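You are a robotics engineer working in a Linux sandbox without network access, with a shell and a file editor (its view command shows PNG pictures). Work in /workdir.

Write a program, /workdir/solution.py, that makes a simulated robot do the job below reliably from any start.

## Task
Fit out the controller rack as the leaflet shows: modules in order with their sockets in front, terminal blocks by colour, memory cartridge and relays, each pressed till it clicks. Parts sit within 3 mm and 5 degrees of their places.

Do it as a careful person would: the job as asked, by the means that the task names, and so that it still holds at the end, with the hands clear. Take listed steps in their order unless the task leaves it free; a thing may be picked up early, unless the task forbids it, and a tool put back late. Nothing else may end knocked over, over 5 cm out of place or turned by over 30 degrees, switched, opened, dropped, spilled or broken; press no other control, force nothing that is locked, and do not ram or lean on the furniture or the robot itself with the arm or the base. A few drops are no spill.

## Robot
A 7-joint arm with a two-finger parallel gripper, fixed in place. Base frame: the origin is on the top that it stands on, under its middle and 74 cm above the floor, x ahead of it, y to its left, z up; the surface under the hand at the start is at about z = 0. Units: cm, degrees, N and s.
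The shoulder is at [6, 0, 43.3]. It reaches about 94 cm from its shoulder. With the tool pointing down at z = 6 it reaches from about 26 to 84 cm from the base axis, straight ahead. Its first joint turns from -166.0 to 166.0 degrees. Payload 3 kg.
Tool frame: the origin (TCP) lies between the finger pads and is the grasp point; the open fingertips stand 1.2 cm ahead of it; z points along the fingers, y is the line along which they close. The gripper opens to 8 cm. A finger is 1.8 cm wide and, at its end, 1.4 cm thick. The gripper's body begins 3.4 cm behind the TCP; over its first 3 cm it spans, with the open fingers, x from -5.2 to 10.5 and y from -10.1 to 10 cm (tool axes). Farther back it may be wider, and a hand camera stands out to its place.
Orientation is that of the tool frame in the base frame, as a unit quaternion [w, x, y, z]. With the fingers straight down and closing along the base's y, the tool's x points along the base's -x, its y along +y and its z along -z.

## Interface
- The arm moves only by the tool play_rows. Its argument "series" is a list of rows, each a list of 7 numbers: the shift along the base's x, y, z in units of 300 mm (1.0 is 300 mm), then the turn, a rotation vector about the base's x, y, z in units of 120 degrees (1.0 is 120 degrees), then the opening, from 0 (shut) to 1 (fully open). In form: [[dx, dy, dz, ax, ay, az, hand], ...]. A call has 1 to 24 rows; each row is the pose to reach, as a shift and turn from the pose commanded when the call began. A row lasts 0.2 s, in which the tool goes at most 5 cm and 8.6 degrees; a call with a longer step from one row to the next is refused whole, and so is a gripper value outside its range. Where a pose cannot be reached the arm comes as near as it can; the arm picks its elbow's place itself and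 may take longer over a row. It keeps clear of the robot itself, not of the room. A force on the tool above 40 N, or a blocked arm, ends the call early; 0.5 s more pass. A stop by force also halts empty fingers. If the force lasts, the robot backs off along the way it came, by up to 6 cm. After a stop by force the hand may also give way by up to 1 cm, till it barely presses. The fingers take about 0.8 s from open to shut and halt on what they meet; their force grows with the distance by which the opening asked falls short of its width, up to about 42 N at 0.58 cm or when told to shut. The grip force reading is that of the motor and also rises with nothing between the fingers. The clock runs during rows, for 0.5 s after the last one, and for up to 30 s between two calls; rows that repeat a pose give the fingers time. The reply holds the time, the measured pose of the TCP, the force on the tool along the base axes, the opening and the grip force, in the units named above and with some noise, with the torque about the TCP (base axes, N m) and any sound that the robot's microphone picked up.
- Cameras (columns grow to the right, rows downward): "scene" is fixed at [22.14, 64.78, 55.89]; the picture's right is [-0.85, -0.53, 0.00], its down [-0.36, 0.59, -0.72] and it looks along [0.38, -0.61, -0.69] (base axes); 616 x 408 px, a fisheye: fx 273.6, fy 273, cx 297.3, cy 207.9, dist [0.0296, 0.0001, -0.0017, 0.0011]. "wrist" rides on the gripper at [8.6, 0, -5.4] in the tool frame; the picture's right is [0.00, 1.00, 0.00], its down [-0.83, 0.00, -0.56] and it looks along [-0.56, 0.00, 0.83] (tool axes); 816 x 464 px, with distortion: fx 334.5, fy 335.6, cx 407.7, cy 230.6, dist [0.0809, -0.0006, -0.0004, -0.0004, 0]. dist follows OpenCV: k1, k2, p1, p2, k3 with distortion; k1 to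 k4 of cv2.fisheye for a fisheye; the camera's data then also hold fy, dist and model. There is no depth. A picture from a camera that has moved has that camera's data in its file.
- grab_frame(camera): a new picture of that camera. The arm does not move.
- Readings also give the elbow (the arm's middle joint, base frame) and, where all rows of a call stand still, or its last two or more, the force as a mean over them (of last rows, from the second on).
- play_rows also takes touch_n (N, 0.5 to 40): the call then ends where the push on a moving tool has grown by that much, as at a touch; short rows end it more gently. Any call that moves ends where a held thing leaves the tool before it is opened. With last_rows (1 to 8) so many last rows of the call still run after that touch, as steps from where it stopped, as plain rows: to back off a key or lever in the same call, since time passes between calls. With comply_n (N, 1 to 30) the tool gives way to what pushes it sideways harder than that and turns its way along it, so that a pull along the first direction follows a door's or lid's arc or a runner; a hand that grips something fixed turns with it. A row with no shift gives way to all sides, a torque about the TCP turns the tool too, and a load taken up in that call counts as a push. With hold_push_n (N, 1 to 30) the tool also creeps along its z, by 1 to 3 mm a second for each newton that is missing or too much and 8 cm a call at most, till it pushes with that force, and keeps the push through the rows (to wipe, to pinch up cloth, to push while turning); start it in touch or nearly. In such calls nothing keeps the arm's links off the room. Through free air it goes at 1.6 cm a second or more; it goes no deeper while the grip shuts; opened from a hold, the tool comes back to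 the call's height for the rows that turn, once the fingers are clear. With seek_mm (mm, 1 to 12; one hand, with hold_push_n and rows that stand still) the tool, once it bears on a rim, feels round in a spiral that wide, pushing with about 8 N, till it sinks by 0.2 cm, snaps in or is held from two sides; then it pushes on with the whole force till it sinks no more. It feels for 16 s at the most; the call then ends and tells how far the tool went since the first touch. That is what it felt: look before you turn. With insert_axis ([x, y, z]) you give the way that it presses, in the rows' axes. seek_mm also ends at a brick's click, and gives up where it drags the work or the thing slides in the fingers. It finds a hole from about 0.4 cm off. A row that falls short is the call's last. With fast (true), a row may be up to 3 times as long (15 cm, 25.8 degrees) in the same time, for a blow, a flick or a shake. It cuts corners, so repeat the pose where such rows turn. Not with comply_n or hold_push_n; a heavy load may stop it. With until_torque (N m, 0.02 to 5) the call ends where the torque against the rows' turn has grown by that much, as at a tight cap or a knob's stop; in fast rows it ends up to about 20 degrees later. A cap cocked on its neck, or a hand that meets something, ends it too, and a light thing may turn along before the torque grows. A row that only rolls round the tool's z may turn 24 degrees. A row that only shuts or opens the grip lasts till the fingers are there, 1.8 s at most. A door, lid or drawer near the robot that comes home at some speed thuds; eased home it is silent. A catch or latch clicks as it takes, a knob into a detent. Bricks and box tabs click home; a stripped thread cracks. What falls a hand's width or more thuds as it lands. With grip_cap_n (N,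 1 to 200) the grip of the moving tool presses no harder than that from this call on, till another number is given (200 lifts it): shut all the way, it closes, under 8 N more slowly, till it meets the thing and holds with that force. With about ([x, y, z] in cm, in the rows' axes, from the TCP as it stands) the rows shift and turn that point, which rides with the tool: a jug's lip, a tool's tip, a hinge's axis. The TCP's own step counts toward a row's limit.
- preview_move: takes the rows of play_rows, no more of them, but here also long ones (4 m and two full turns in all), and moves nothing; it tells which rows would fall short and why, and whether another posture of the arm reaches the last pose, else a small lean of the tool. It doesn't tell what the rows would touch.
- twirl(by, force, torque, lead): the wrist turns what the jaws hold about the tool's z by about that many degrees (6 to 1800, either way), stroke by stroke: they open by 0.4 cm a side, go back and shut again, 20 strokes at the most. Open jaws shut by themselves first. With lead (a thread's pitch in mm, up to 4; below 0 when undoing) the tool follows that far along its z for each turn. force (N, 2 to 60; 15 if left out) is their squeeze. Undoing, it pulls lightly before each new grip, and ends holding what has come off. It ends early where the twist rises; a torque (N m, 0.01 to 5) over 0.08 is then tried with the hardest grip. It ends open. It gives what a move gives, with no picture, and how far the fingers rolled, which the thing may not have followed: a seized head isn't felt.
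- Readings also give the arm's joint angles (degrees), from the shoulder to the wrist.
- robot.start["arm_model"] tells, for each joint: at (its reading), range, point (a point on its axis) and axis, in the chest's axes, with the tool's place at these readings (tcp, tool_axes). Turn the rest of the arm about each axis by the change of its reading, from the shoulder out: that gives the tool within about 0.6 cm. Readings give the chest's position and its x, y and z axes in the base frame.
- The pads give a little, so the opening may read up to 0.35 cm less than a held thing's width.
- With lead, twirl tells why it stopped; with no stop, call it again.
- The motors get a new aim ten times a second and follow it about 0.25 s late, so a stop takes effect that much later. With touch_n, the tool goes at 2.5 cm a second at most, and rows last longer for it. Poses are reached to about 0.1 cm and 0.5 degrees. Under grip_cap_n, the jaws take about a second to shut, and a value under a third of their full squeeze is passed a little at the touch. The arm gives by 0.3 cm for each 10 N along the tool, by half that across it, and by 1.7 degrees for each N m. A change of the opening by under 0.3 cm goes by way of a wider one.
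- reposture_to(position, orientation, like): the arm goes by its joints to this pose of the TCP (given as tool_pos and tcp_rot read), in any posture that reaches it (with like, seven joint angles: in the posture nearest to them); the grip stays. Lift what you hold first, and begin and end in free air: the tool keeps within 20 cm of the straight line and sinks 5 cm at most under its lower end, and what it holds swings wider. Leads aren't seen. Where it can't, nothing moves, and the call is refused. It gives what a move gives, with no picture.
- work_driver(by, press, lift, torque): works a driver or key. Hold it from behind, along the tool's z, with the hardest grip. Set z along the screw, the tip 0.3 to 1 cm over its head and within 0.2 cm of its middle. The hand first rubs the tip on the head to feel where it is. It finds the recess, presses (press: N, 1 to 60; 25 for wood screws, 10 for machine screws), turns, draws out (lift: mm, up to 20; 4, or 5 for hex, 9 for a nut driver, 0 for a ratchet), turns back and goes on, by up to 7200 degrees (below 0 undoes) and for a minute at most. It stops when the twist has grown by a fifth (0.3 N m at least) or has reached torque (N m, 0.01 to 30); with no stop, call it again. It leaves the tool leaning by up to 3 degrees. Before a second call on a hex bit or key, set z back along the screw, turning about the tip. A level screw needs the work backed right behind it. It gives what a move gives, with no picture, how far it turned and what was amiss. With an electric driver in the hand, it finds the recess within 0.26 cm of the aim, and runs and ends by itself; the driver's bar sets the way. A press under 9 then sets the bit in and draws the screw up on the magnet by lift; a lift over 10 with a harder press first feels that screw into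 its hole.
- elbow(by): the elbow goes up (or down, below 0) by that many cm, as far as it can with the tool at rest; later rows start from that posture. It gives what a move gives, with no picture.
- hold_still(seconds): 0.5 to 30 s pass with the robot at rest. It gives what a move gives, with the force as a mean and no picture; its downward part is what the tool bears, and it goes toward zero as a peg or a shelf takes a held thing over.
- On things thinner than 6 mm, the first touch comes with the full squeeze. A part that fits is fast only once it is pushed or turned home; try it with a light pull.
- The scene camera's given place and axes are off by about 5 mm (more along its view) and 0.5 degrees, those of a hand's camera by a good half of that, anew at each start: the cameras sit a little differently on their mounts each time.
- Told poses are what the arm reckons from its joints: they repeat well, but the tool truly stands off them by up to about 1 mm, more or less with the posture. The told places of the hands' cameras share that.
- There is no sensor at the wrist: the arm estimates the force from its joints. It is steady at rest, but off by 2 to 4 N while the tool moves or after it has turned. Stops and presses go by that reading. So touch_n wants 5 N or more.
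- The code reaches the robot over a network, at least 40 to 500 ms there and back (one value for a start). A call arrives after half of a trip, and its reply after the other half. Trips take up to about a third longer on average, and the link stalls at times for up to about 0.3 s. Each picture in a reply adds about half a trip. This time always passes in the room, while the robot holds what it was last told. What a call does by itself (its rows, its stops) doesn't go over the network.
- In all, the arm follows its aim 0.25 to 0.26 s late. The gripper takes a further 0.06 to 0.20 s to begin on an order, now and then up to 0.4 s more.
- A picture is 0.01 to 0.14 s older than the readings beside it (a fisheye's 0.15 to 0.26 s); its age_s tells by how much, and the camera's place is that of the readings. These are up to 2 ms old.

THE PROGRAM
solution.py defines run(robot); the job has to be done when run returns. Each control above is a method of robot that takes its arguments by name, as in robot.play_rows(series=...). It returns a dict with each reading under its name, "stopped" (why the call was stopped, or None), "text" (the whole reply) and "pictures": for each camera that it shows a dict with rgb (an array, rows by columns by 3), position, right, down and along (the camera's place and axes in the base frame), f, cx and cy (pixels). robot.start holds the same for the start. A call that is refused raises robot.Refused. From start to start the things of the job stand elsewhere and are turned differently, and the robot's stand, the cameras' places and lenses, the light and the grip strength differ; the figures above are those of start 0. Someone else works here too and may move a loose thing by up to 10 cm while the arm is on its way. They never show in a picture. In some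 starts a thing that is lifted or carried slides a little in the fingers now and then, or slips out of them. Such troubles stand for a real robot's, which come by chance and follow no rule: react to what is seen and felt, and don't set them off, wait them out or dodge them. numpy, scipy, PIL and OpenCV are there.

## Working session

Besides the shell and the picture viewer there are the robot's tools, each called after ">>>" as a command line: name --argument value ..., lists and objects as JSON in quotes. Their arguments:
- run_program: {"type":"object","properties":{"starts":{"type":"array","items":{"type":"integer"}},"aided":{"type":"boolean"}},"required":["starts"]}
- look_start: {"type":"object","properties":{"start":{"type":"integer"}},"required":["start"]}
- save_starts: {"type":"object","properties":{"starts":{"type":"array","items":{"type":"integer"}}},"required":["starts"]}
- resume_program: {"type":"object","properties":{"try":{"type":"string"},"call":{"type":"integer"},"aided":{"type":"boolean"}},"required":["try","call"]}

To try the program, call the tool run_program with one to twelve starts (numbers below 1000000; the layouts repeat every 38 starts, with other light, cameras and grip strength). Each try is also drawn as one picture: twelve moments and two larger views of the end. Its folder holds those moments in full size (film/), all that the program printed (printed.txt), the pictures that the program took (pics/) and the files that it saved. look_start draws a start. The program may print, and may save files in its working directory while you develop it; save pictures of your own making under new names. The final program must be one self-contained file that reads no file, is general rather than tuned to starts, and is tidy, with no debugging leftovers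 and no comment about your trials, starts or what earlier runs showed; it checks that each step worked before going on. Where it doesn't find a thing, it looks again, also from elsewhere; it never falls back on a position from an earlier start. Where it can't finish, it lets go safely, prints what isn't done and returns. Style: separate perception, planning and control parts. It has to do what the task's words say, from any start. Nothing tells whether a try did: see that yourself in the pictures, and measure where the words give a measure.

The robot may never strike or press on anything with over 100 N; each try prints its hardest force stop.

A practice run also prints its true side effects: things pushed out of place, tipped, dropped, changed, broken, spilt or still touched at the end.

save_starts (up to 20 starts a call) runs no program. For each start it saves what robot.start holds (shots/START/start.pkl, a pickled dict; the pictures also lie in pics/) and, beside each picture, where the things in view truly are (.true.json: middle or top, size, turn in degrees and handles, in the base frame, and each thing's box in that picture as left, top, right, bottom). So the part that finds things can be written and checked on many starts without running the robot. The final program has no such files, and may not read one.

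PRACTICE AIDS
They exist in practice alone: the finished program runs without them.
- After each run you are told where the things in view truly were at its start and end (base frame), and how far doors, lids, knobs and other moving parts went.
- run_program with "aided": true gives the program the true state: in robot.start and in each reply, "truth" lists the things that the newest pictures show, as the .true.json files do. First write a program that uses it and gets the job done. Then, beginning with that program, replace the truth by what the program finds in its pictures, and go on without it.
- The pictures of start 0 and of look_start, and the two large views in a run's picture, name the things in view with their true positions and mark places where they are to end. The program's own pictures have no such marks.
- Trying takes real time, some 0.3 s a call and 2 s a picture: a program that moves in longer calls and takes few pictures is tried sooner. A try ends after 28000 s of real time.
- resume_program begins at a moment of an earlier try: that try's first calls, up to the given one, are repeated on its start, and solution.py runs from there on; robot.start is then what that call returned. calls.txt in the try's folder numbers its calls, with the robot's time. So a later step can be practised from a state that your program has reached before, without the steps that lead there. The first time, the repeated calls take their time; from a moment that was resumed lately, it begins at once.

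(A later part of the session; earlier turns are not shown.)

>>> run_program --starts '[6,10,12,15,17,26,30,32,34,18,8,23]'

```text
start 6: the program ran to its end; ended at 24 s after 18 calls; force stops 0; side effects: none; picture: runs/008_start6/film.png
truly, at the start (base frame, cm): power supply module middle [28.2, -10.1, 3.1], turned 147.0 degrees; processor module middle [75.6, 28.2, 3.1], turned -150.0 degrees; input module middle [37.1, -5.7, 3.1], turned -148.0 degrees; output module middle [73.7, 16.0, 3.1], turned -103.0 degrees; safety module middle [60.6, 4.6, 3.1], turned -170.0 degrees; red terminal block middle [48.2, 31.8, 1.3], turned -164.0 degrees; blue terminal block middle [63.9, 28.0, 1.3], turned 18.0 degrees; green terminal block middle [26.2, 7.1, 1.3], turned 51.0 degrees; yellow terminal block middle [45.8, -2.9, 1.3], turned -133.0 degrees; memory cartridge middle [63.5, 13.0, 1.4], turned -22.0 degrees; relay middle [53.3, 1.1, 2.1], turned -147.0 degrees; relay middle [54.6, -5.2, 2.1], turned -133.0 degrees; leaflet middle [79.4, 0.6, 13.3], turned -134.0 degrees
truly, at the end (base frame, cm): power supply module middle [28.2, -10.1, 3.1], turned 147.0 degrees; processor module middle [75.6, 28.2, 3.1], turned -150.0 degrees; input module middle [37.1, -5.7, 3.1], turned -148.0 degrees; output module middle [73.7, 16.0, 3.1], turned -103.0 degrees; safety module middle [60.6, 4.6, 3.1], turned -170.0 degrees; red terminal block middle [48.2, 31.8, 1.3], turned -164.0 degrees; blue terminal block middle [63.9, 28.0, 1.3], turned 18.0 degrees; green terminal block middle [26.2, 7.1, 1.3], turned 51.0 degrees; yellow terminal block middle [45.8, -2.9, 1.3], turned -133.0 degrees; memory cartridge middle [63.5, 13.0, 1.4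], turned -22.0 degrees; relay middle [53.3, 1.1, 2.1], turned -147.0 degrees; relay middle [54.6, -5.2, 2.1], turned -133.0 degrees; leaflet middle [79.4, 0.6, 13.3], turned -134.0 degrees
swing [39.1 27.9 43.2] [ 39. -10.  -0. 127.   3.  79.   8.] True [0.07 0.12] [-4. -0.  4. -0.  0.  0. -0.]
rack [[-0.7118905   0.70229048  0.         48.64556686]
 [-0.70229048 -0.7118905   0.         14.99126401]
 [ 0.          0.          1.          0.        ]
 [ 0.          0.          0.          1.        ]]
swing [51.3 12.2 37.3] [ 20. -12.   0. 145. -36.  42. -89.] True [0.03 0.28] [ 1. -0. -1.  0. -0. -0.  0.]
leaflet [[-6.97572649e-01  3.40417054e-01 -6.30482854e-01  7.23307258e+01]
 [-7.16514056e-01 -3.31309752e-01  6.13874137e-01  7.07972048e+00]
 [ 8.81071827e-05  8.79971634e-01  4.75026225e-01  3.29905818e-01]
 [ 0.00000000e+00  0.00000000e+00  0.00000000e+00  1.00000000e+00]]
swing [42.8  8.5 21.7] [ 15.  -1.  -1. 158. -37.  28. -56.] True [0.06 0.34] [ 1. -0. -1.  0. -1.  0.  1.]
swing [48.  14.3 15.9] [ 19.  18.  -0. 143.  -6.  25. -20.] True [0.08 0.15] [-1.  0.  1. -0. -1. -0.  1.]
swing [54.8 20.2 20.7] [ 20.  20.   1. 128.  15.  37.  53.] True [0.04 0.27] [ 0. -0. -0.  0. -0.  0.  0.]
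swing [48.4 15.7 12.2] [ 20.  24.   0. 144.   2.  12.  94.] True [0.04 0.42] [ 1. -0. -1.  0.  1. -0. -1.]
real 26 cpu 2 calls 18

start 10: the program ran to its end; ended at 21 s after 18 calls; force stops 0; side effects: none; picture: runs/008_start10/film.png
truly, at the start (base frame, cm): power supply module middle [28.3, 20.3, 3.1], turned -61.0 degrees; processor module middle [30.5, 78.3, 3.1], turned -82.0 degrees; input module middle [39.3, 33.8, 3.1], turned 0.0 degrees; output module middle [34.4, 56.2, 3.1], turned -113.0 degrees; safety module middle [38.2, 63.5, 3.1], turned -58.0 degrees; red terminal block middle [24.9, 71.2, 1.3], turned -127.0 degrees; blue terminal block middle [14.0, 65.9, 1.3], turned -123.0 degrees; green terminal block middle [11.4, 30.6, 1.3], turned -7.0 degrees; yellow terminal block middle [20.7, 21.2, 1.3], turned -117.0 degrees; memory cartridge middle [30.8, 40.1, 1.4], turned -99.0 degrees; relay middle [41.7, 50.4, 2.1], turned -93.0 degrees; relay middle [38.0, 40.3, 2.1], turned -110.0 degrees; leaflet middle [56.2, 36.3, 13.3], turned -94.0 degrees
truly, at the end (base frame, cm): power supply module middle [28.3, 20.3, 3.1], turned -61.0 degrees; processor module middle [30.5, 78.3, 3.1], turned -82.0 degrees; input module middle [39.3, 33.8, 3.1], turned 0.0 degrees; output module middle [34.4, 56.2, 3.1], turned -113.0 degrees; safety module middle [38.2, 63.5, 3.1], turned -58.0 degrees; red terminal block middle [24.9, 71.2, 1.3], turned -127.0 degrees; blue terminal block middle [14.0, 65.9, 1.3], turned -123.0 degrees; green terminal block middle [11.4, 30.6, 1.3], turned -7.0 degrees; yellow terminal block middle [20.7, 21.2, 1.3], turned -117.0 degrees; memory cartridge middle [30.8, 40.1, 1.4],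 turned -99.0 degrees; relay middle [41.7, 50.4, 2.1], turned -93.0 degrees; relay middle [38.0, 40.3, 2.1], turned -110.0 degrees; leaflet middle [56.2, 36.3, 13.3], turned -94.0 degrees
swing [39.1 27.9 43.2] [ 39. -10.  -0. 127.   3.  79.   8.] True [0.04 0.2 ] [-1.  0.  1. -0.  0.  0. -0.]
rack [[-3.55774182e-03  9.99993671e-01  0.00000000e+00  2.40550067e+01]
 [-9.99993671e-01 -3.55774182e-03  0.00000000e+00  4.96460199e+01]
 [ 0.00000000e+00  0.00000000e+00  1.00000000e+00 -0.00000000e+00]
 [ 0.00000000e+00  0.00000000e+00  0.00000000e+00  1.00000000e+00]]
swing [27.9 49.5 37.3] [ 72.   0.  -0. 130. -34.  47. -85.] True [0.09 0.44] [-18.  -0.  18.   0.  -0.  -0.   0.]
leaflet [[-6.89033927e-02  4.70976208e-01 -8.79450814e-01  4.65929604e+01]
 [-9.97623337e-01 -3.25399051e-02  6.07357576e-02  3.66116820e+01]
 [-1.21492044e-05  8.81545555e-01  4.72098967e-01  1.60599486e-02]
 [ 0.00000000e+00  0.00000000e+00  0.00000000e+00  1.00000000e+00]]
swing [24.5 40.8 21.7] [ 69.   9.  -1. 144. -30.  34. -55.] True [0.06 0.38] [-3.  0.  3. -0. -1.  0.  1.]
swing [23.9 48.7 15.9] [ 70.  25.  -0. 128.  -4.  32. -16.] True [0.1  0.19] [-1.  0.  1. -0. -1.  0.  1.]
swing [24.7 57.8 20.7] [ 70.  30.   1. 111.  14.  43.  60.] True [0.04 0.2 ] [-1.  0.  1.  0. -0. -0.  0.]
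swing [23.5 50.1 12.2] [ 71.  31.   0. 129.   1.  20. 100.] True [0.06 0.04] [ 0.  0. -0.  0.  1. -0. -0.]
real 23 cpu 2 calls 18

start 12: the program ran to its end; ended at 23 s after 18 calls; force stops 0; side effects: none; picture: runs/008_start12/film.png
truly, at the start (base frame, cm): power supply module middle [37.0, 10.6, 3.1], turned -88.0 degrees; processor module middle [29.4, 67.4, 3.1], turned -56.0 degrees; input module middle [34.5, 18.8, 3.1], turned -75.0 degrees; output module middle [31.4, 56.2, 3.1], turned -96.0 degrees; safety module middle [32.8, 50.3, 3.1], turned -70.0 degrees; red terminal block middle [33.9, 61.3, 1.3], turned -114.0 degrees; blue terminal block middle [8.3, 69.2, 1.3], turned 91.0 degrees; green terminal block middle [35.5, 24.8, 1.3], turned 10.0 degrees; yellow terminal block middle [16.9, 22.9, 1.3], turned -120.0 degrees; memory cartridge middle [36.2, 43.3, 1.4], turned 53.0 degrees; relay middle [34.0, 34.9, 2.1], turned 125.0 degrees; relay middle [39.3, 37.9, 2.1], turned -63.0 degrees; leaflet middle [55.6, 35.5, 13.3], turned -82.0 degrees
truly, at the end (base frame, cm): power supply module middle [37.0, 10.6, 3.1], turned -88.0 degrees; processor module middle [29.4, 67.4, 3.1], turned -56.0 degrees; input module middle [34.5, 18.8, 3.1], turned -75.0 degrees; output module middle [31.4, 56.2, 3.1], turned -96.0 degrees; safety module middle [32.8, 50.3, 3.1], turned -70.0 degrees; red terminal block middle [33.9, 61.3, 1.3], turned -114.0 degrees; blue terminal block middle [8.3, 69.2, 1.3], turned 91.0 degrees; green terminal block middle [35.5, 24.8, 1.3], turned 10.0 degrees; yellow terminal block middle [16.9, 22.9, 1.3], turned -120.0 degrees; memory cartridge middle [36.2, 43.3, 1.4], turned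 53.0 degrees; relay middle [34.0, 34.9, 2.1], turned 125.0 degrees; relay middle [39.3, 37.9, 2.1], turned -63.0 degrees; leaflet middle [55.6, 35.5, 13.3], turned -82.0 degrees
swing [38.9 27.8 43.3] [ 39. -10.  -0. 127.   3.  79.   8.] True [0.04 0.19] [-2. -0.  2.  0.  0. -0. -0.]
rack [[-9.92276368e-04  9.99999508e-01  0.00000000e+00  2.38909808e+01]
 [-9.99999508e-01 -9.92276368e-04  0.00000000e+00  4.03719411e+01]
 [ 0.00000000e+00  0.00000000e+00  1.00000000e+00  0.00000000e+00]
 [ 0.00000000e+00  0.00000000e+00  0.00000000e+00  1.00000000e+00]]
swing [28.  40.3 37.4] [ 67. -14.   0. 146. -36.  43. -88.] True [0.06 0.23] [-4. -0.  4.  0.  1. -1. -1.]
leaflet [[ 1.43605922e-01  4.88124863e-01 -8.60878306e-01  4.58834745e+01]
 [-9.89634941e-01  7.07017261e-02 -1.24995795e-01  3.44683095e+01]
 [-1.47972956e-04  8.69905388e-01  4.93218607e-01  3.59031986e-01]
 [ 0.00000000e+00  0.00000000e+00  0.00000000e+00  1.00000000e+00]]
swing [24.5 31.5 21.7] [ 62.  -2.  -1. 160. -37.  28. -55.] True [0.08 0.28] [-5.  0.  5.  0. -0. -1.  0.]
swing [23.9 39.2 15.9] [ 66.  16.  -0. 146.  -6.  24. -18.] True [0.05 0.44] [-1.  0.  1. -0. -1.  0.  1.]
swing [24.3 48.4 20.7] [ 67.  18.   1. 131.  16.  36.  54.] True [0.06 0.41] [ 1. -0. -1.  0.  1. -0. -0.]
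swing [23.1 40.9 12.2] [ 67.  23.   0. 146.   2.  11.  95.] True [0.03 0.16] [ 0.  0. -0.  0.  2. -0. -1.]
real 23 cpu 2 calls 18

start 15: the program ran to its end; ended at 35 s after 18 calls; force stops 0; side effects: none; picture: runs/008_start15/film.png
truly, at the start (base frame, cm): power supply module middle [8.1, 34.7, 3.1], turned 167.0 degrees; processor module middle [65.8, 27.4, 3.1], turned 146.0 degrees; input module middle [20.2, 25.9, 3.1], turned -175.0 degrees; output module middle [59.5, 29.5, 3.1], turned 180.0 degrees; safety module middle [53.0, 26.0, 3.1], turned 122.0 degrees; red terminal block middle [61.5, 38.1, 1.3], turned 71.0 degrees; blue terminal block middle [56.9, 46.2, 1.3], turned -174.0 degrees; green terminal block middle [34.1, 53.2, 1.3], turned 159.0 degrees; yellow terminal block middle [15.9, 38.9, 1.3], turned -171.0 degrees; memory cartridge middle [41.3, 24.4, 1.4], turned 149.0 degrees; relay middle [35.2, 22.7, 2.1], turned 36.0 degrees; relay middle [28.6, 23.9, 2.1], turned 151.0 degrees; leaflet middle [43.0, 5.4, 13.3], turned 170.0 degrees
truly, at the end (base frame, cm): power supply module middle [8.1, 34.7, 3.1], turned 167.0 degrees; processor module middle [65.8, 27.4, 3.1], turned 146.0 degrees; input module middle [20.2, 25.9, 3.1], turned -175.0 degrees; output module middle [59.5, 29.5, 3.1], turned 180.0 degrees; safety module middle [53.0, 26.0, 3.1], turned 122.0 degrees; red terminal block middle [61.5, 38.1, 1.3], turned 71.0 degrees; blue terminal block middle [56.9, 46.2, 1.3], turned -174.0 degrees; green terminal block middle [34.1, 53.2, 1.3], turned 159.0 degrees; yellow terminal block middle [15.9, 38.9, 1.3], turned -171.0 degrees; memory cartridge middle [41.3, 24.4, 1.4], turned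 149.0 degrees; relay middle [35.2, 22.7, 2.1], turned 36.0 degrees; relay middle [28.6, 23.9, 2.1], turned 151.0 degrees; leaflet middle [43.0, 5.4, 13.3], turned 170.0 degrees
swing [39.2 27.7 43.2] [ 39. -10.  -0. 127.   3.  79.   8.] True [0.08 0.26] [-2. -0.  2.  0.  0. -0. -0.]
rack [[-9.99994433e-01  3.33671341e-03  0.00000000e+00  3.96430394e+01]
 [-3.33671341e-03 -9.99994433e-01  0.00000000e+00  3.63580628e+01]
 [ 0.00000000e+00  0.00000000e+00  1.00000000e+00  0.00000000e+00]
 [ 0.00000000e+00  0.00000000e+00  0.00000000e+00  1.00000000e+00]]
swing [39.8 32.5 37.3] [ 50.   2.  -0. 124. -17.  75. -33.] True [0.04 0.3 ] [-8. -0.  8.  0. -0. -0. -0.]
leaflet [[-9.85984069e-01 -7.81584179e-02  1.47399717e-01  4.39210485e+01]
 [ 1.66839489e-01 -4.61920706e-01  8.71087738e-01  1.46309281e+01]
 [ 4.14207632e-06  8.83470726e-01  4.68486368e-01  1.23191862e-01]
 [ 0.00000000e+00  0.00000000e+00  0.00000000e+00  1.00000000e+00]]
swing [31.  35.8 21.7] [ 55.  11.  -0. 138.  -2.  48.  -3.] True [0.07 0.25] [-3.  0.  3.  0. -1. -0.  1.]
swing [38.7 36.3 15.9] [ 47.  22.   1. 136.  10.  27.  38.] True [0.04 0.27] [ 0. -0. -0.  0.  0. -0. -0.]
swing [47.2 35.7 20.7] [ 39.  20.   1. 131.  21.  26.  97.] True [0.04 0.17] [-0.  0.  0. -0.  0.  0. -0.]
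swing [40.1 36.9 12.2] [  47.   28.   -0.  135.   -0.   16. -178.] True [0.06 0.24] [-1.  0.  1.  0. -1.  0.  1.]
real 29 cpu 2 calls 18

start 17: the program ran to its end; ended at 24 s after 18 calls; force stops 0; side effects: none; picture: runs/008_start17/film.png
truly, at the start (base frame, cm): power supply module middle [38.1, 11.0, 3.1], turned -99.0 degrees; processor module middle [28.2, 66.0, 3.1], turned -92.0 degrees; input module middle [27.5, 15.8, 3.1], turned -99.0 degrees; output module middle [33.6, 56.9, 3.1], turned -19.0 degrees; safety module middle [33.1, 49.3, 3.1], turned -90.0 degrees; red terminal block middle [13.6, 51.7, 1.3], turned -69.0 degrees; blue terminal block middle [20.5, 64.7, 1.3], turned -122.0 degrees; green terminal block middle [9.5, 31.4, 1.3], turned 42.0 degrees; yellow terminal block middle [25.2, 21.2, 1.3], turned -104.0 degrees; memory cartridge middle [38.4, 44.9, 1.4], turned -76.0 degrees; relay middle [36.4, 37.3, 2.1], turned -44.0 degrees; relay middle [32.3, 21.7, 2.1], turned -101.0 degrees; leaflet middle [51.8, 39.8, 13.3], turned -87.0 degrees
truly, at the end (base frame, cm): power supply module middle [38.1, 11.0, 3.1], turned -99.0 degrees; processor module middle [28.2, 66.0, 3.1], turned -92.0 degrees; input module middle [27.5, 15.8, 3.1], turned -99.0 degrees; output module middle [33.6, 56.9, 3.1], turned -19.0 degrees; safety module middle [33.1, 49.3, 3.1], turned -90.0 degrees; red terminal block middle [13.6, 51.7, 1.3], turned -69.0 degrees; blue terminal block middle [20.5, 64.7, 1.3], turned -122.0 degrees; green terminal block middle [9.5, 31.4, 1.3], turned 42.0 degrees; yellow terminal block middle [25.2, 21.2, 1.3], turned -104.0 degrees; memory cartridge middle [38.4, 44.9,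 1.4], turned -76.0 degrees; relay middle [36.4, 37.3, 2.1], turned -44.0 degrees; relay middle [32.3, 21.7, 2.1], turned -101.0 degrees; leaflet middle [51.8, 39.8, 13.3], turned -87.0 degrees
swing [39.2 27.7 43.2] [ 39. -10.  -0. 127.   3.  79.   8.] True [0.04 0.18] [-1. -0.  1.  0.  0. -0. -0.]
rack [[ 2.27720089e-03  9.99997407e-01  0.00000000e+00  2.39087143e+01]
 [-9.99997407e-01  2.27720089e-03  0.00000000e+00  3.98615668e+01]
 [ 0.00000000e+00  0.00000000e+00  1.00000000e+00  0.00000000e+00]
 [ 0.00000000e+00  0.00000000e+00  0.00000000e+00  1.00000000e+00]]
swing [27.8 40.1 37.3] [ 67. -15.   0. 147. -36.  43. -88.] True [0.07 0.23] [-3. -0.  3.  0.  1. -1. -1.]
leaflet [[ 5.61452000e-02  4.83367788e-01 -8.73615074e-01  4.20535256e+01]
 [-9.98422585e-01  2.73943154e-02 -4.90091201e-02  3.91753193e+01]
 [ 2.42656946e-04  8.74988647e-01  4.84143376e-01  1.24604348e-01]
 [ 0.00000000e+00  0.00000000e+00  0.00000000e+00  1.00000000e+00]]
swing [24.5 31.3 21.7] [ 62.  -3.  -1. 160. -37.  28. -55.] True [0.08 0.32] [-4. -0.  4.  0. -0. -0.  0.]
swing [24.  38.9 15.9] [ 66.  16.  -0. 146.  -6.  24. -19.] True [0.02 0.35] [-2.  0.  2.  0. -1. -0.  1.]
swing [24.5 47.7 20.7] [ 67.  18.   1. 132.  16.  36.  53.] True [0.08 0.15] [-0.  0.  0. -0. -0.  0.  0.]
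swing [23.2 40.1 12.2] [ 67.  23.   0. 147.   2.  10.  95.] True [0.05 0.15] [ 0. -0. -0.  0.  0. -0. -0.]
real 26 cpu 2 calls 18

start 26: the program ran to its end; ended at 28 s after 18 calls; force stops 0; side effects: none; picture: runs/008_start26/film.png
truly, at the start (base frame, cm): power supply module middle [43.3, 26.6, 3.1], turned -89.0 degrees; processor module middle [31.6, 79.7, 3.1], turned -88.0 degrees; input module middle [28.4, 30.3, 3.1], turned -82.0 degrees; output module middle [28.4, 70.8, 3.1], turned -81.0 degrees; safety module middle [37.9, 67.0, 3.1], turned 6.0 degrees; red terminal block middle [17.2, 57.8, 1.3], turned -79.0 degrees; blue terminal block middle [20.1, 72.5, 1.3], turned 6.0 degrees; green terminal block middle [11.1, 31.7, 1.3], turned -99.0 degrees; yellow terminal block middle [25.4, 21.8, 1.3], turned -58.0 degrees; memory cartridge middle [37.9, 54.6, 1.4], turned -74.0 degrees; relay middle [38.1, 47.4, 2.1], turned 163.0 degrees; relay middle [37.1, 38.3, 2.1], turned -74.0 degrees
truly, at the end (base frame, cm): power supply module middle [43.3, 26.6, 3.1], turned -89.0 degrees; processor module middle [31.6, 79.7, 3.1], turned -88.0 degrees; input module middle [28.4, 30.3, 3.1], turned -82.0 degrees; output module middle [28.4, 70.8, 3.1], turned -81.0 degrees; safety module middle [37.9, 67.0, 3.1], turned 6.0 degrees; red terminal block middle [17.2, 57.8, 1.3], turned -79.0 degrees; blue terminal block middle [20.1, 72.5, 1.3], turned 6.0 degrees; green terminal block middle [11.1, 31.7, 1.3], turned -99.0 degrees; yellow terminal block middle [25.4, 21.8, 1.3], turned -58.0 degrees; memory cartridge middle [37.9, 54.6, 1.4], turned -74.0 degrees; relay middle [38.1, 47.4, 2.1], turned 163.0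 degrees; relay middle [37.1, 38.3, 2.1], turned -74.0 degrees; leaflet middle [52.3, 61.7, 13.3], turned -87.0 degrees
swing [39.2 27.8 43.2] [ 39. -10.  -0. 127.   3.  79.   8.] True [0.08 0.38] [-2. -0.  2.  0.  0. -0. -0.]
rack [[-2.01333940e-03  9.99997973e-01  0.00000000e+00  2.38520489e+01]
 [-9.99997973e-01 -2.01333940e-03  0.00000000e+00  4.99871043e+01]
 [ 0.00000000e+00  0.00000000e+00  1.00000000e+00  0.00000000e+00]
 [ 0.00000000e+00  0.00000000e+00  0.00000000e+00  1.00000000e+00]]
swing [27.7 50.1 37.3] [ 72.   1.  -0. 129. -34.  47. -85.] True [0.04 0.36] [-19.   0.  19.  -0.  -0.   0.   0.]
leaflet [[ 6.00883544e-02  4.74286513e-01 -8.78317536e-01  4.28534934e+01]
 [-9.98193046e-01  2.83935341e-02 -5.29570519e-02  6.11347815e+01]
 [-1.78276586e-04  8.79912559e-01  4.75135620e-01  1.86981575e-01]
 [ 0.00000000e+00  0.00000000e+00  0.00000000e+00  1.00000000e+00]]
swing [24.3 41.4 21.7] [ 70.   9.  -1. 143. -30.  34. -55.] True [0.07 0.32] [-2. -0.  2.  0. -1. -0.  1.]
swing [23.9 49.1 15.9] [ 70.  26.  -0. 128.  -4.  33. -16.] True [0.06 0.21] [-3. -0.  3.  0. -3.  0.  2.]
swing [24.5 57.9 20.7] [ 70.  30.   1. 111.  14.  43.  60.] True [0.08 0.21] [-1. -0.  1.  0. -1. -0.  1.]
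swing [23.2 50.3 12.2] [ 71.  31.   0. 129.   1.  20. 100.] True [0.05 0.29] [ 1. -0. -1.  0.  0. -0. -0.]
real 27 cpu 2 calls 18

start 30: the program ran to its end; ended at 21 s after 18 calls; force stops 0; side effects: none; picture: runs/008_start30/film.png
truly, at the start (base frame, cm): power supply module middle [41.7, 22.7, 3.1], turned -113.0 degrees; processor module middle [27.6, 80.3, 3.1], turned -112.0 degrees; input module middle [35.5, 31.4, 3.1], turned -165.0 degrees; output module middle [32.3, 73.1, 3.1], turned -99.0 degrees; safety module middle [34.1, 61.7, 3.1], turned -101.0 degrees; red terminal block middle [14.3, 60.1, 1.3], turned -119.0 degrees; blue terminal block middle [21.3, 70.7, 1.3], turned -125.0 degrees; green terminal block middle [29.7, 32.7, 1.3], turned -110.0 degrees; yellow terminal block middle [21.3, 33.4, 1.3], turned -66.0 degrees; memory cartridge middle [34.5, 56.6, 1.4], turned 142.0 degrees; relay middle [36.2, 47.0, 2.1], turned -69.0 degrees; relay middle [32.1, 39.8, 2.1], turned -85.0 degrees; leaflet middle [53.5, 51.6, 13.3], turned -80.0 degrees
truly, at the end (base frame, cm): power supply module middle [41.7, 22.7, 3.1], turned -113.0 degrees; processor module middle [27.6, 80.3, 3.1], turned -112.0 degrees; input module middle [35.5, 31.4, 3.1], turned -165.0 degrees; output module middle [32.3, 73.1, 3.1], turned -99.0 degrees; safety module middle [34.1, 61.7, 3.1], turned -101.0 degrees; red terminal block middle [14.3, 60.1, 1.3], turned -119.0 degrees; blue terminal block middle [21.3, 70.7, 1.3], turned -125.0 degrees; green terminal block middle [29.7, 32.7, 1.3], turned -110.0 degrees; yellow terminal block middle [21.3, 33.4, 1.3], turned -66.0 degrees; memory cartridge middle [34.5,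 56.6, 1.4], turned 142.0 degrees; relay middle [36.2, 47.0, 2.1], turned -69.0 degrees; relay middle [32.1, 39.8, 2.1], turned -85.0 degrees; leaflet middle [53.5, 51.6, 13.3], turned -80.0 degrees
swing [39.1 27.9 43.2] [ 39. -10.  -0. 127.   3.  79.   8.] True [0.04 0.45] [-2. -0.  2.  0.  0. -0.  0.]
rack [[ 4.29466160e-04  9.99999908e-01  0.00000000e+00  2.33281084e+01]
 [-9.99999908e-01  4.29466160e-04  0.00000000e+00  4.96410310e+01]
 [ 0.00000000e+00  0.00000000e+00  1.00000000e+00  0.00000000e+00]
 [ 0.00000000e+00  0.00000000e+00  0.00000000e+00  1.00000000e+00]]
swing [27.2 49.6 37.3] [ 73.  -0.  -0. 130. -34.  47. -85.] True [0.07 0.37] [-19.   0.  19.   0.  -0.  -0.  -0.]
leaflet [[ 1.71293737e-01  4.54858865e-01 -8.73934705e-01  4.49514453e+01]
 [-9.85220003e-01  7.90596491e-02 -1.51957615e-01  5.03671688e+01]
 [-2.62972065e-05  8.87047341e-01  4.61678475e-01  2.05954660e-02]
 [ 0.00000000e+00  0.00000000e+00  0.00000000e+00  1.00000000e+00]]
swing [23.8 40.8 21.7] [ 70.   8.  -1. 145. -30.  34. -55.] True [0.05 0.48] [-3. -0.  3.  0. -1. -0.  1.]
swing [23.2 48.7 15.9] [ 71.  25.  -0. 129.  -4.  32. -16.] True [0.05 0.11] [-1.  0.  1. -0. -1.  0.  1.]
swing [23.9 57.7 20.7] [ 70.  29.   1. 112.  14.  43.  60.] True [0.02 0.24] [-1.  0.  1. -0. -0.  0.  0.]
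swing [22.7 50.1 12.2] [ 71.  31.   0. 130.   1.  20. 100.] True [0.03 0.18] [ 1.  0. -1. -0.  1.  0. -0.]
real 23 cpu 2 calls 18

start 32: the program ran to its end; ended at 23 s after 18 calls; force stops 0; side effects: none; picture: runs/008_start32/film.png
truly, at the start (base frame, cm): power supply module middle [40.1, 31.1, 3.1], turned -110.0 degrees; processor module middle [35.9, 77.6, 3.1], turned -68.0 degrees; input module middle [27.0, 32.5, 3.1], turned -88.0 degrees; output module middle [37.8, 70.0, 3.1], turned -104.0 degrees; safety module middle [33.3, 63.8, 3.1], turned -92.0 degrees; red terminal block middle [15.1, 69.7, 1.3], turned -29.0 degrees; blue terminal block middle [20.9, 65.8, 1.3], turned -58.0 degrees; green terminal block middle [11.0, 30.6, 1.3], turned -93.0 degrees; yellow terminal block middle [16.9, 31.7, 1.3], turned -99.0 degrees; memory cartridge middle [34.1, 50.9, 1.4], turned 39.0 degrees; relay middle [35.2, 43.4, 2.1], turned -127.0 degrees; relay middle [35.1, 38.1, 2.1], turned -118.0 degrees; leaflet middle [56.0, 59.6, 13.3], turned -93.0 degrees
truly, at the end (base frame, cm): power supply module middle [40.1, 31.1, 3.1], turned -110.0 degrees; processor module middle [35.9, 77.6, 3.1], turned -68.0 degrees; input module middle [27.0, 32.5, 3.1], turned -88.0 degrees; output module middle [37.8, 70.0, 3.1], turned -104.0 degrees; safety module middle [33.3, 63.8, 3.1], turned -92.0 degrees; red terminal block middle [15.1, 69.7, 1.3], turned -29.0 degrees; blue terminal block middle [20.9, 65.8, 1.3], turned -58.0 degrees; green terminal block middle [11.0, 30.6, 1.3], turned -93.0 degrees; yellow terminal block middle [16.9, 31.7, 1.3], turned -99.0 degrees; memory cartridge middle [34.1, 50.9, 1.4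], turned 39.0 degrees; relay middle [35.2, 43.4, 2.1], turned -127.0 degrees; relay middle [35.1, 38.1, 2.1], turned -118.0 degrees; leaflet middle [56.0, 59.6, 13.3], turned -93.0 degrees
swing [39.  27.8 43.3] [ 39. -10.  -0. 127.   3.  79.   8.] True [0.02 0.26] [-1.  0.  1. -0.  0.  0. -0.]
rack [[-4.91316098e-03  9.99987930e-01  0.00000000e+00  2.42417250e+01]
 [-9.99987930e-01 -4.91316098e-03  0.00000000e+00  4.98666040e+01]
 [ 0.00000000e+00  0.00000000e+00  1.00000000e+00 -0.00000000e+00]
 [ 0.00000000e+00  0.00000000e+00  0.00000000e+00  1.00000000e+00]]
swing [28.3 49.8 37.4] [ 72.   1.  -0. 129. -34.  47. -86.] True [0.04 0.38] [-17.   0.  17.   0.  -0.   0.   0.]
leaflet [[-4.69436096e-02  4.93777834e-01 -8.68320072e-01  4.65326397e+01]
 [-9.98897520e-01 -2.30283254e-02  4.09077018e-02  5.96518141e+01]
 [ 2.03359201e-04  8.69283122e-01  4.94314487e-01  2.09681914e-01]
 [ 0.00000000e+00  0.00000000e+00  0.00000000e+00  1.00000000e+00]]
swing [24.8 41.1 21.8] [ 69.   9.  -1. 144. -30.  34. -56.] True [0.05 0.02] [-2.  0.  2. -0. -1.  0.  0.]
swing [24.2 48.7 15.9] [ 70.  26.  -0. 128.  -4.  32. -17.] True [0.04 0.16] [-3.  0.  3. -0. -2.  0.  2.]
swing [24.7 57.9 20.7] [ 70.  30.   1. 111.  14.  43.  60.] True [0.04 0.32] [-1.  0.  1. -0. -1. -0.  1.]
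swing [23.5 50.3 12.2] [ 71.  31.   0. 129.   1.  20. 100.] True [0.05 0.12] [ 0.  0. -0. -0.  0.  0. -0.]
real 23 cpu 2 calls 18

start 34: the program ran to its end; ended at 25 s after 18 calls; force stops 0; side effects: none; picture: runs/008_start34/film.png
truly, at the start (base frame, cm): power supply module middle [44.3, -12.6, 3.1], turned -153.0 degrees; processor module middle [70.5, 31.0, 3.1], turned -167.0 degrees; input module middle [31.2, -8.6, 3.1], turned -165.0 degrees; output module middle [63.3, 24.3, 3.1], turned -103.0 degrees; safety module middle [62.3, 11.9, 3.1], turned -123.0 degrees; red terminal block middle [52.2, 26.3, 1.3], turned -170.0 degrees; blue terminal block middle [60.5, 18.1, 1.3], turned -144.0 degrees; green terminal block middle [30.1, 10.3, 1.3], turned -167.0 degrees; yellow terminal block middle [26.1, 6.6, 1.3], turned -156.0 degrees; memory cartridge middle [55.6, 2.1, 1.4], turned -64.0 degrees; relay middle [49.5, 3.6, 2.1], turned -152.0 degrees; relay middle [48.6, -3.8, 2.1], turned 51.0 degrees; leaflet middle [75.0, -5.6, 13.3], turned -133.0 degrees
truly, at the end (base frame, cm): power supply module middle [44.3, -12.6, 3.1], turned -153.0 degrees; processor module middle [70.5, 31.0, 3.1], turned -167.0 degrees; input module middle [31.2, -8.6, 3.1], turned -165.0 degrees; output module middle [63.3, 24.3, 3.1], turned -103.0 degrees; safety module middle [62.3, 11.9, 3.1], turned -123.0 degrees; blue terminal block middle [60.5, 18.1, 1.3], turned -144.0 degrees; green terminal block middle [30.1, 10.3, 1.3], turned -167.0 degrees; yellow terminal block middle [26.1, 6.6, 1.3], turned -156.0 degrees; memory cartridge middle [55.6, 2.1, 1.4], turned -64.0 degrees; relay middle [49.5, 3.6, 2.1], turned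 -152.0 degrees; relay middle [48.6, -3.8, 2.1], turned 51.0 degrees; leaflet middle [75.0, -5.6, 13.3], turned -133.0 degrees
swing [39.  27.9 43.3] [ 39. -10.  -0. 127.   3.  79.   8.] True [0.04 0.3 ] [-2.  0.  2.  0.  0.  0. -0.]
rack [[-0.71010237  0.70409844  0.         45.34192523]
 [-0.70409844 -0.71010237  0.         10.67798616]
 [ 0.          0.          1.          0.        ]
 [ 0.          0.          0.          1.        ]]
swing [48.1  7.8 37.4] [ 15. -21.   0. 153. -36.  40. -93.] True [0.02 0.06] [ 1. -0. -1. -0. -0.  0.  0.]
leaflet [[-6.83955906e-01  3.48592277e-01 -6.40849236e-01  6.84950186e+01]
 [-7.29523350e-01 -3.26837580e-01  6.00810185e-01  9.22528015e-01]
 [-1.58227401e-05  8.78442155e-01  4.77848699e-01  1.82890807e-01]
 [ 0.00000000e+00  0.00000000e+00  0.00000000e+00  1.00000000e+00]]
swing [39.7  4.1 21.7] [ 10.  -5.  -0. 161. -28.  34. -40.] True [0.02 0.1 ] [-1. -0.  1.  0.  0. -0. -0.]
swing [44.5 10.  15.9] [ 15.  13.  -0. 152.  -9.  21. -22.] True [0.07 0.1 ] [-1. -0.  0.  0. -0. -0.  0.]
swing [51.4 16.  20.7] [ 17.  14.   1. 137.  16.  35.  49.] True [0.03 0.24] [ 1. -0. -1.  0.  1. -0. -0.]
swing [45.4 11.5 12.2] [ 16.  21.   0. 151.   3.   7. 104.] True [0.04 0.24] [ 0.  0. -0. -0.  1.  0. -1.]
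real 25 cpu 2 calls 18

start 18: the program ran to its end; ended at 19 s after 15 calls; force stops 0; side effects: none; picture: runs/008_start18/film.png
truly, at the start (base frame, cm): power supply module middle [25.4, -2.4, 3.1], turned -152.0 degrees; processor module middle [65.9, 40.3, 3.1], turned -167.0 degrees; input module middle [31.4, 3.4, 3.1], turned -130.0 degrees; output module middle [63.0, 27.3, 3.1], turned -149.0 degrees; safety module middle [56.9, 23.0, 3.1], turned -15.0 degrees; red terminal block middle [42.0, 44.6, 1.3], turned -127.0 degrees; blue terminal block middle [50.7, 35.4, 1.3], turned -136.0 degrees; green terminal block middle [27.4, 20.7, 1.3], turned -62.0 degrees; yellow terminal block middle [15.5, 17.3, 1.3], turned -130.0 degrees; memory cartridge middle [46.8, 14.8, 1.4], turned -62.0 degrees; relay middle [49.2, 19.3, 2.1], turned -151.0 degrees; relay middle [43.7, 9.1, 2.1], turned -169.0 degrees
truly, at the end (base frame, cm): power supply module middle [25.4, -2.4, 3.1], turned -152.0 degrees; processor module middle [65.9, 40.3, 3.1], turned -167.0 degrees; input module middle [31.4, 3.4, 3.1], turned -130.0 degrees; output module middle [63.0, 27.3, 3.1], turned -149.0 degrees; safety module middle [56.9, 23.0, 3.1], turned -15.0 degrees; red terminal block middle [42.0, 44.6, 1.3], turned -127.0 degrees; blue terminal block middle [50.7, 35.4, 1.3], turned -136.0 degrees; green terminal block middle [27.4, 20.7, 1.3], turned -62.0 degrees; yellow terminal block middle [15.5, 17.3, 1.3], turned -130.0 degrees; memory cartridge middle [46.8, 14.8, 1.4], turned -62.0 degrees; relay middle [49.2, 19.3, 2.1], turned -151.0 degrees; relay middle [43.7, 9.1, 2.1], turned -169.0 degrees; leaflet middle [56.5,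 -5.5, 13.3], turned -150.0 degrees
rack [[-0.70920125  0.70500609  0.         41.31326174]
 [-0.70500609 -0.70920125  0.         22.21879784]
 [ 0.          0.          1.          0.        ]
 [ 0.          0.          0.          1.        ]]
swing [44.1 19.5 37.3] [ 34. -18.   0. 149. -34.  49. -78.] True [0.03 0.18] [ 2.  0. -2. -0. -0.  0.  0.]
leaflet [[-8.66874192e-01  2.38810307e-01 -4.37605728e-01  5.16619877e+01]
 [-4.98526937e-01 -4.14960013e-01  7.61103857e-01  2.56461788e+00]
 [ 1.70567642e-04  8.77939534e-01  4.78771497e-01  3.29072928e-01]
 [ 0.00000000e+00  0.00000000e+00  0.00000000e+00  1.00000000e+00]]
swing [35.6 15.7 21.7] [ 31.  -5.  -0. 161. -25.  35. -37.] True [0.05 0.17] [ 0. -0. -0. -0. -0.  0. -0.]
swing [40.6 21.5 15.9] [ 32.  14.  -0. 150.  -4.  23. -10.] True [0.06 0.35] [-1.  0.  1. -0. -1.  0.  1.]
swing [47.4 27.4 20.7] [ 31.  15.   1. 136.  19.  33.  61.] True [0.04 0.14] [ 2.  0. -2. -0.  1. -0. -0.]
swing [41.1 23.  12.2] [ 33.  22.   0. 150.   3.   8. 106.] True [0.03 0.14] [ 1.  0. -1. -0.  1.  0. -1.]
real 21 cpu 1 calls 15

start 8: the program ran to its end; ended at 0 s after 0 calls; force stops 0; side effects: none; picture: runs/008_start8/film.png
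truly, at the start (base frame, cm): power supply module middle [29.8, 25.1, 3.1], turned -81.0 degrees; processor module middle [16.8, 78.9, 3.1], turned -116.0 degrees; input module middle [16.6, 31.4, 3.1], turned -75.0 degrees; output module middle [19.5, 70.0, 3.1], turned 13.0 degrees; safety module middle [27.8, 67.2, 3.1], turned 76.0 degrees; red terminal block middle [8.9, 67.7, 1.3], turned -73.0 degrees; blue terminal block middle [7.2, 75.4, 1.3], turned -78.0 degrees; green terminal block middle [23.0, 40.3, 1.3], turned -90.0 degrees; yellow terminal block middle [19.7, 23.3, 1.3], turned -21.0 degrees; memory cartridge middle [24.5, 53.7, 1.4], turned -113.0 degrees; relay middle [20.5, 44.8, 2.1], turned -82.0 degrees; relay middle [22.9, 31.8, 2.1], turned 102.0 degrees
truly, at the end (base frame, cm): power supply module middle [29.8, 25.1, 3.1], turned -81.0 degrees; processor module middle [16.8, 78.9, 3.1], turned -116.0 degrees; input module middle [16.6, 31.4, 3.1], turned -75.0 degrees; output module middle [19.5, 70.0, 3.1], turned 13.0 degrees; safety module middle [27.8, 67.2, 3.1], turned 76.0 degrees; red terminal block middle [8.9, 67.7, 1.3], turned -73.0 degrees; blue terminal block middle [7.2, 75.4, 1.3], turned -78.0 degrees; green terminal block middle [23.0, 40.3, 1.3], turned -90.0 degrees; yellow terminal block middle [19.7, 23.3, 1.3], turned -21.0 degrees; memory cartridge middle [24.5, 53.7, 1.4], turned -113.0 degrees; relay middle [20.5, 44.8, 2.1], turned -82.0 degrees; relay middle [22.9, 31.8, 2.1], turned 102.0 degrees
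rack [[ 4.13314111e-03  9.99991459e-01  0.00000000e+00  1.42739349e+01]
 [-9.99991459e-01  4.13314111e-03  0.00000000e+00  4.97772438e+01]
 [ 0.00000000e+00  0.00000000e+00  1.00000000e+00 -0.00000000e+00]
 [ 0.00000000e+00  0.00000000e+00  0.00000000e+00  1.00000000e+00]]
no route
no route
no route
no route
no route
no route
leaflet [[ 2.31180007e-01  4.55568343e-01 -8.59658822e-01  3.40923273e+01]
 [-9.72910988e-01  1.08144513e-01 -2.04325655e-01  5.15240178e+01]
 [-1.16915273e-04  8.83607520e-01  4.68228296e-01  1.53450766e-01]
 [ 0.00000000e+00  0.00000000e+00  0.00000000e+00  1.00000000e+00]]
no route
no route
no route
no route
no route
no route
no route
no route
no route
no route
no route
no route
no route
no route
no route
no route
no route
no route
no route
no route
no route
no route
no route
no route
real 5 cpu 3 calls 0

start 23: the program ran to its end; ended at 17 s after 15 calls; force stops 0; side effects: none; picture: runs/008_start23/film.png
truly, at the start (base frame, cm): power supply module middle [11.0, -28.6, 3.1], turned 157.0 degrees; processor module middle [65.4, -38.4, 3.1], turned 152.0 degrees; input module middle [19.0, -31.3, 3.1], turned -173.0 degrees; output module middle [51.1, -35.7, 3.1], turned -146.0 degrees; safety module middle [44.5, -32.0, 3.1], turned 175.0 degrees; red terminal block middle [58.7, -10.8, 1.3], turned 172.0 degrees; blue terminal block middle [66.0, -16.4, 1.3], turned -153.0 degrees; green terminal block middle [21.8, -5.3, 1.3], turned 157.0 degrees; yellow terminal block middle [27.4, -6.6, 1.3], turned 69.0 degrees; memory cartridge middle [31.3, -26.9, 1.4], turned 173.0 degrees; relay middle [38.5, -34.5, 2.1], turned 166.0 degrees; relay middle [27.1, -30.2, 2.1], turned 178.0 degrees; leaflet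 middle [49.6, -53.3, 13.3], turned 180.0 degrees
truly, at the end (base frame, cm): power supply module middle [11.0, -28.6, 3.1], turned 157.0 degrees; processor module middle [65.4, -38.4, 3.1], turned 152.0 degrees; input module middle [19.0, -31.3, 3.1], turned -173.0 degrees; output module middle [51.1, -35.7, 3.1], turned -146.0 degrees; safety module middle [44.5, -32.0, 3.1], turned 175.0 degrees; red terminal block middle [58.7, -10.8, 1.3], turned 172.0 degrees; blue terminal block middle [66.0, -16.4, 1.3], turned -153.0 degrees; green terminal block middle [21.8, -5.3, 1.3], turned 157.0 degrees; yellow terminal block middle [27.4, -6.6, 1.3], turned 69.0 degrees; memory cartridge middle [31.3, -26.9, 1.4], turned 173.0 degrees; relay middle [38.5, -34.5, 2.1], turned 166.0 degrees; relay middle [27.1, -30.2, 2.1], turned 178.0 degrees; leaflet middle [49.6, -53.3, 13.3], turned 180.0 degrees
rack [[-9.99995801e-01  2.89801479e-03  0.00000000e+00  4.00955461e+01]
 [-2.89801479e-03 -9.99995801e-01  0.00000000e+00 -1.89586684e+01]
 [ 0.00000000e+00  0.00000000e+00  1.00000000e+00 -0.00000000e+00]
 [ 0.00000000e+00  0.00000000e+00  0.00000000e+00  1.00000000e+00]]
swing [ 40.2 -22.9  37.3] [-29. -24.   0. 156. -35.  41. -93.] True [0.04 0.23] [ 0. -0. -1. -0.  0.  0. -0.]
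leaflet [[-9.99997125e-01 -1.26350476e-03  2.03820574e-03  4.95957278e+01]
 [ 2.39356526e-03 -4.73837670e-01  8.80608956e-01 -4.36333915e+01]
 [-1.46874950e-04  8.80611302e-01  4.73839332e-01  2.46752613e-01]
 [ 0.00000000e+00  0.00000000e+00  0.00000000e+00  1.00000000e+00]]
swing [ 34.7 -16.5  21.1] [-21.  -2.  -1. 159. -40.  43. -32.] True [0.05 0.32] [-3.  0.  3.  0.  0. -0. -0.]
swing [ 39.  -19.   15.9] [-30.  11.  -0. 155.  -9.  20. -21.] True [0.03 0.31] [-1.  0.  0.  0.  0. -0.  0.]
swing [ 48.  -19.4  20.7] [-27.  12.   1. 141.  17.  33.  49.] True [0.03 0.18] [ 4.  0. -4. -0.  2.  0. -1.]
swing [ 40.6 -18.3  12.2] [-28.  20.   1. 155.   3.   5. 105.] True [0.02 0.21] [ 2.  0. -1. -0.  2.  0. -1.]
real 20 cpu 1 calls 15
```

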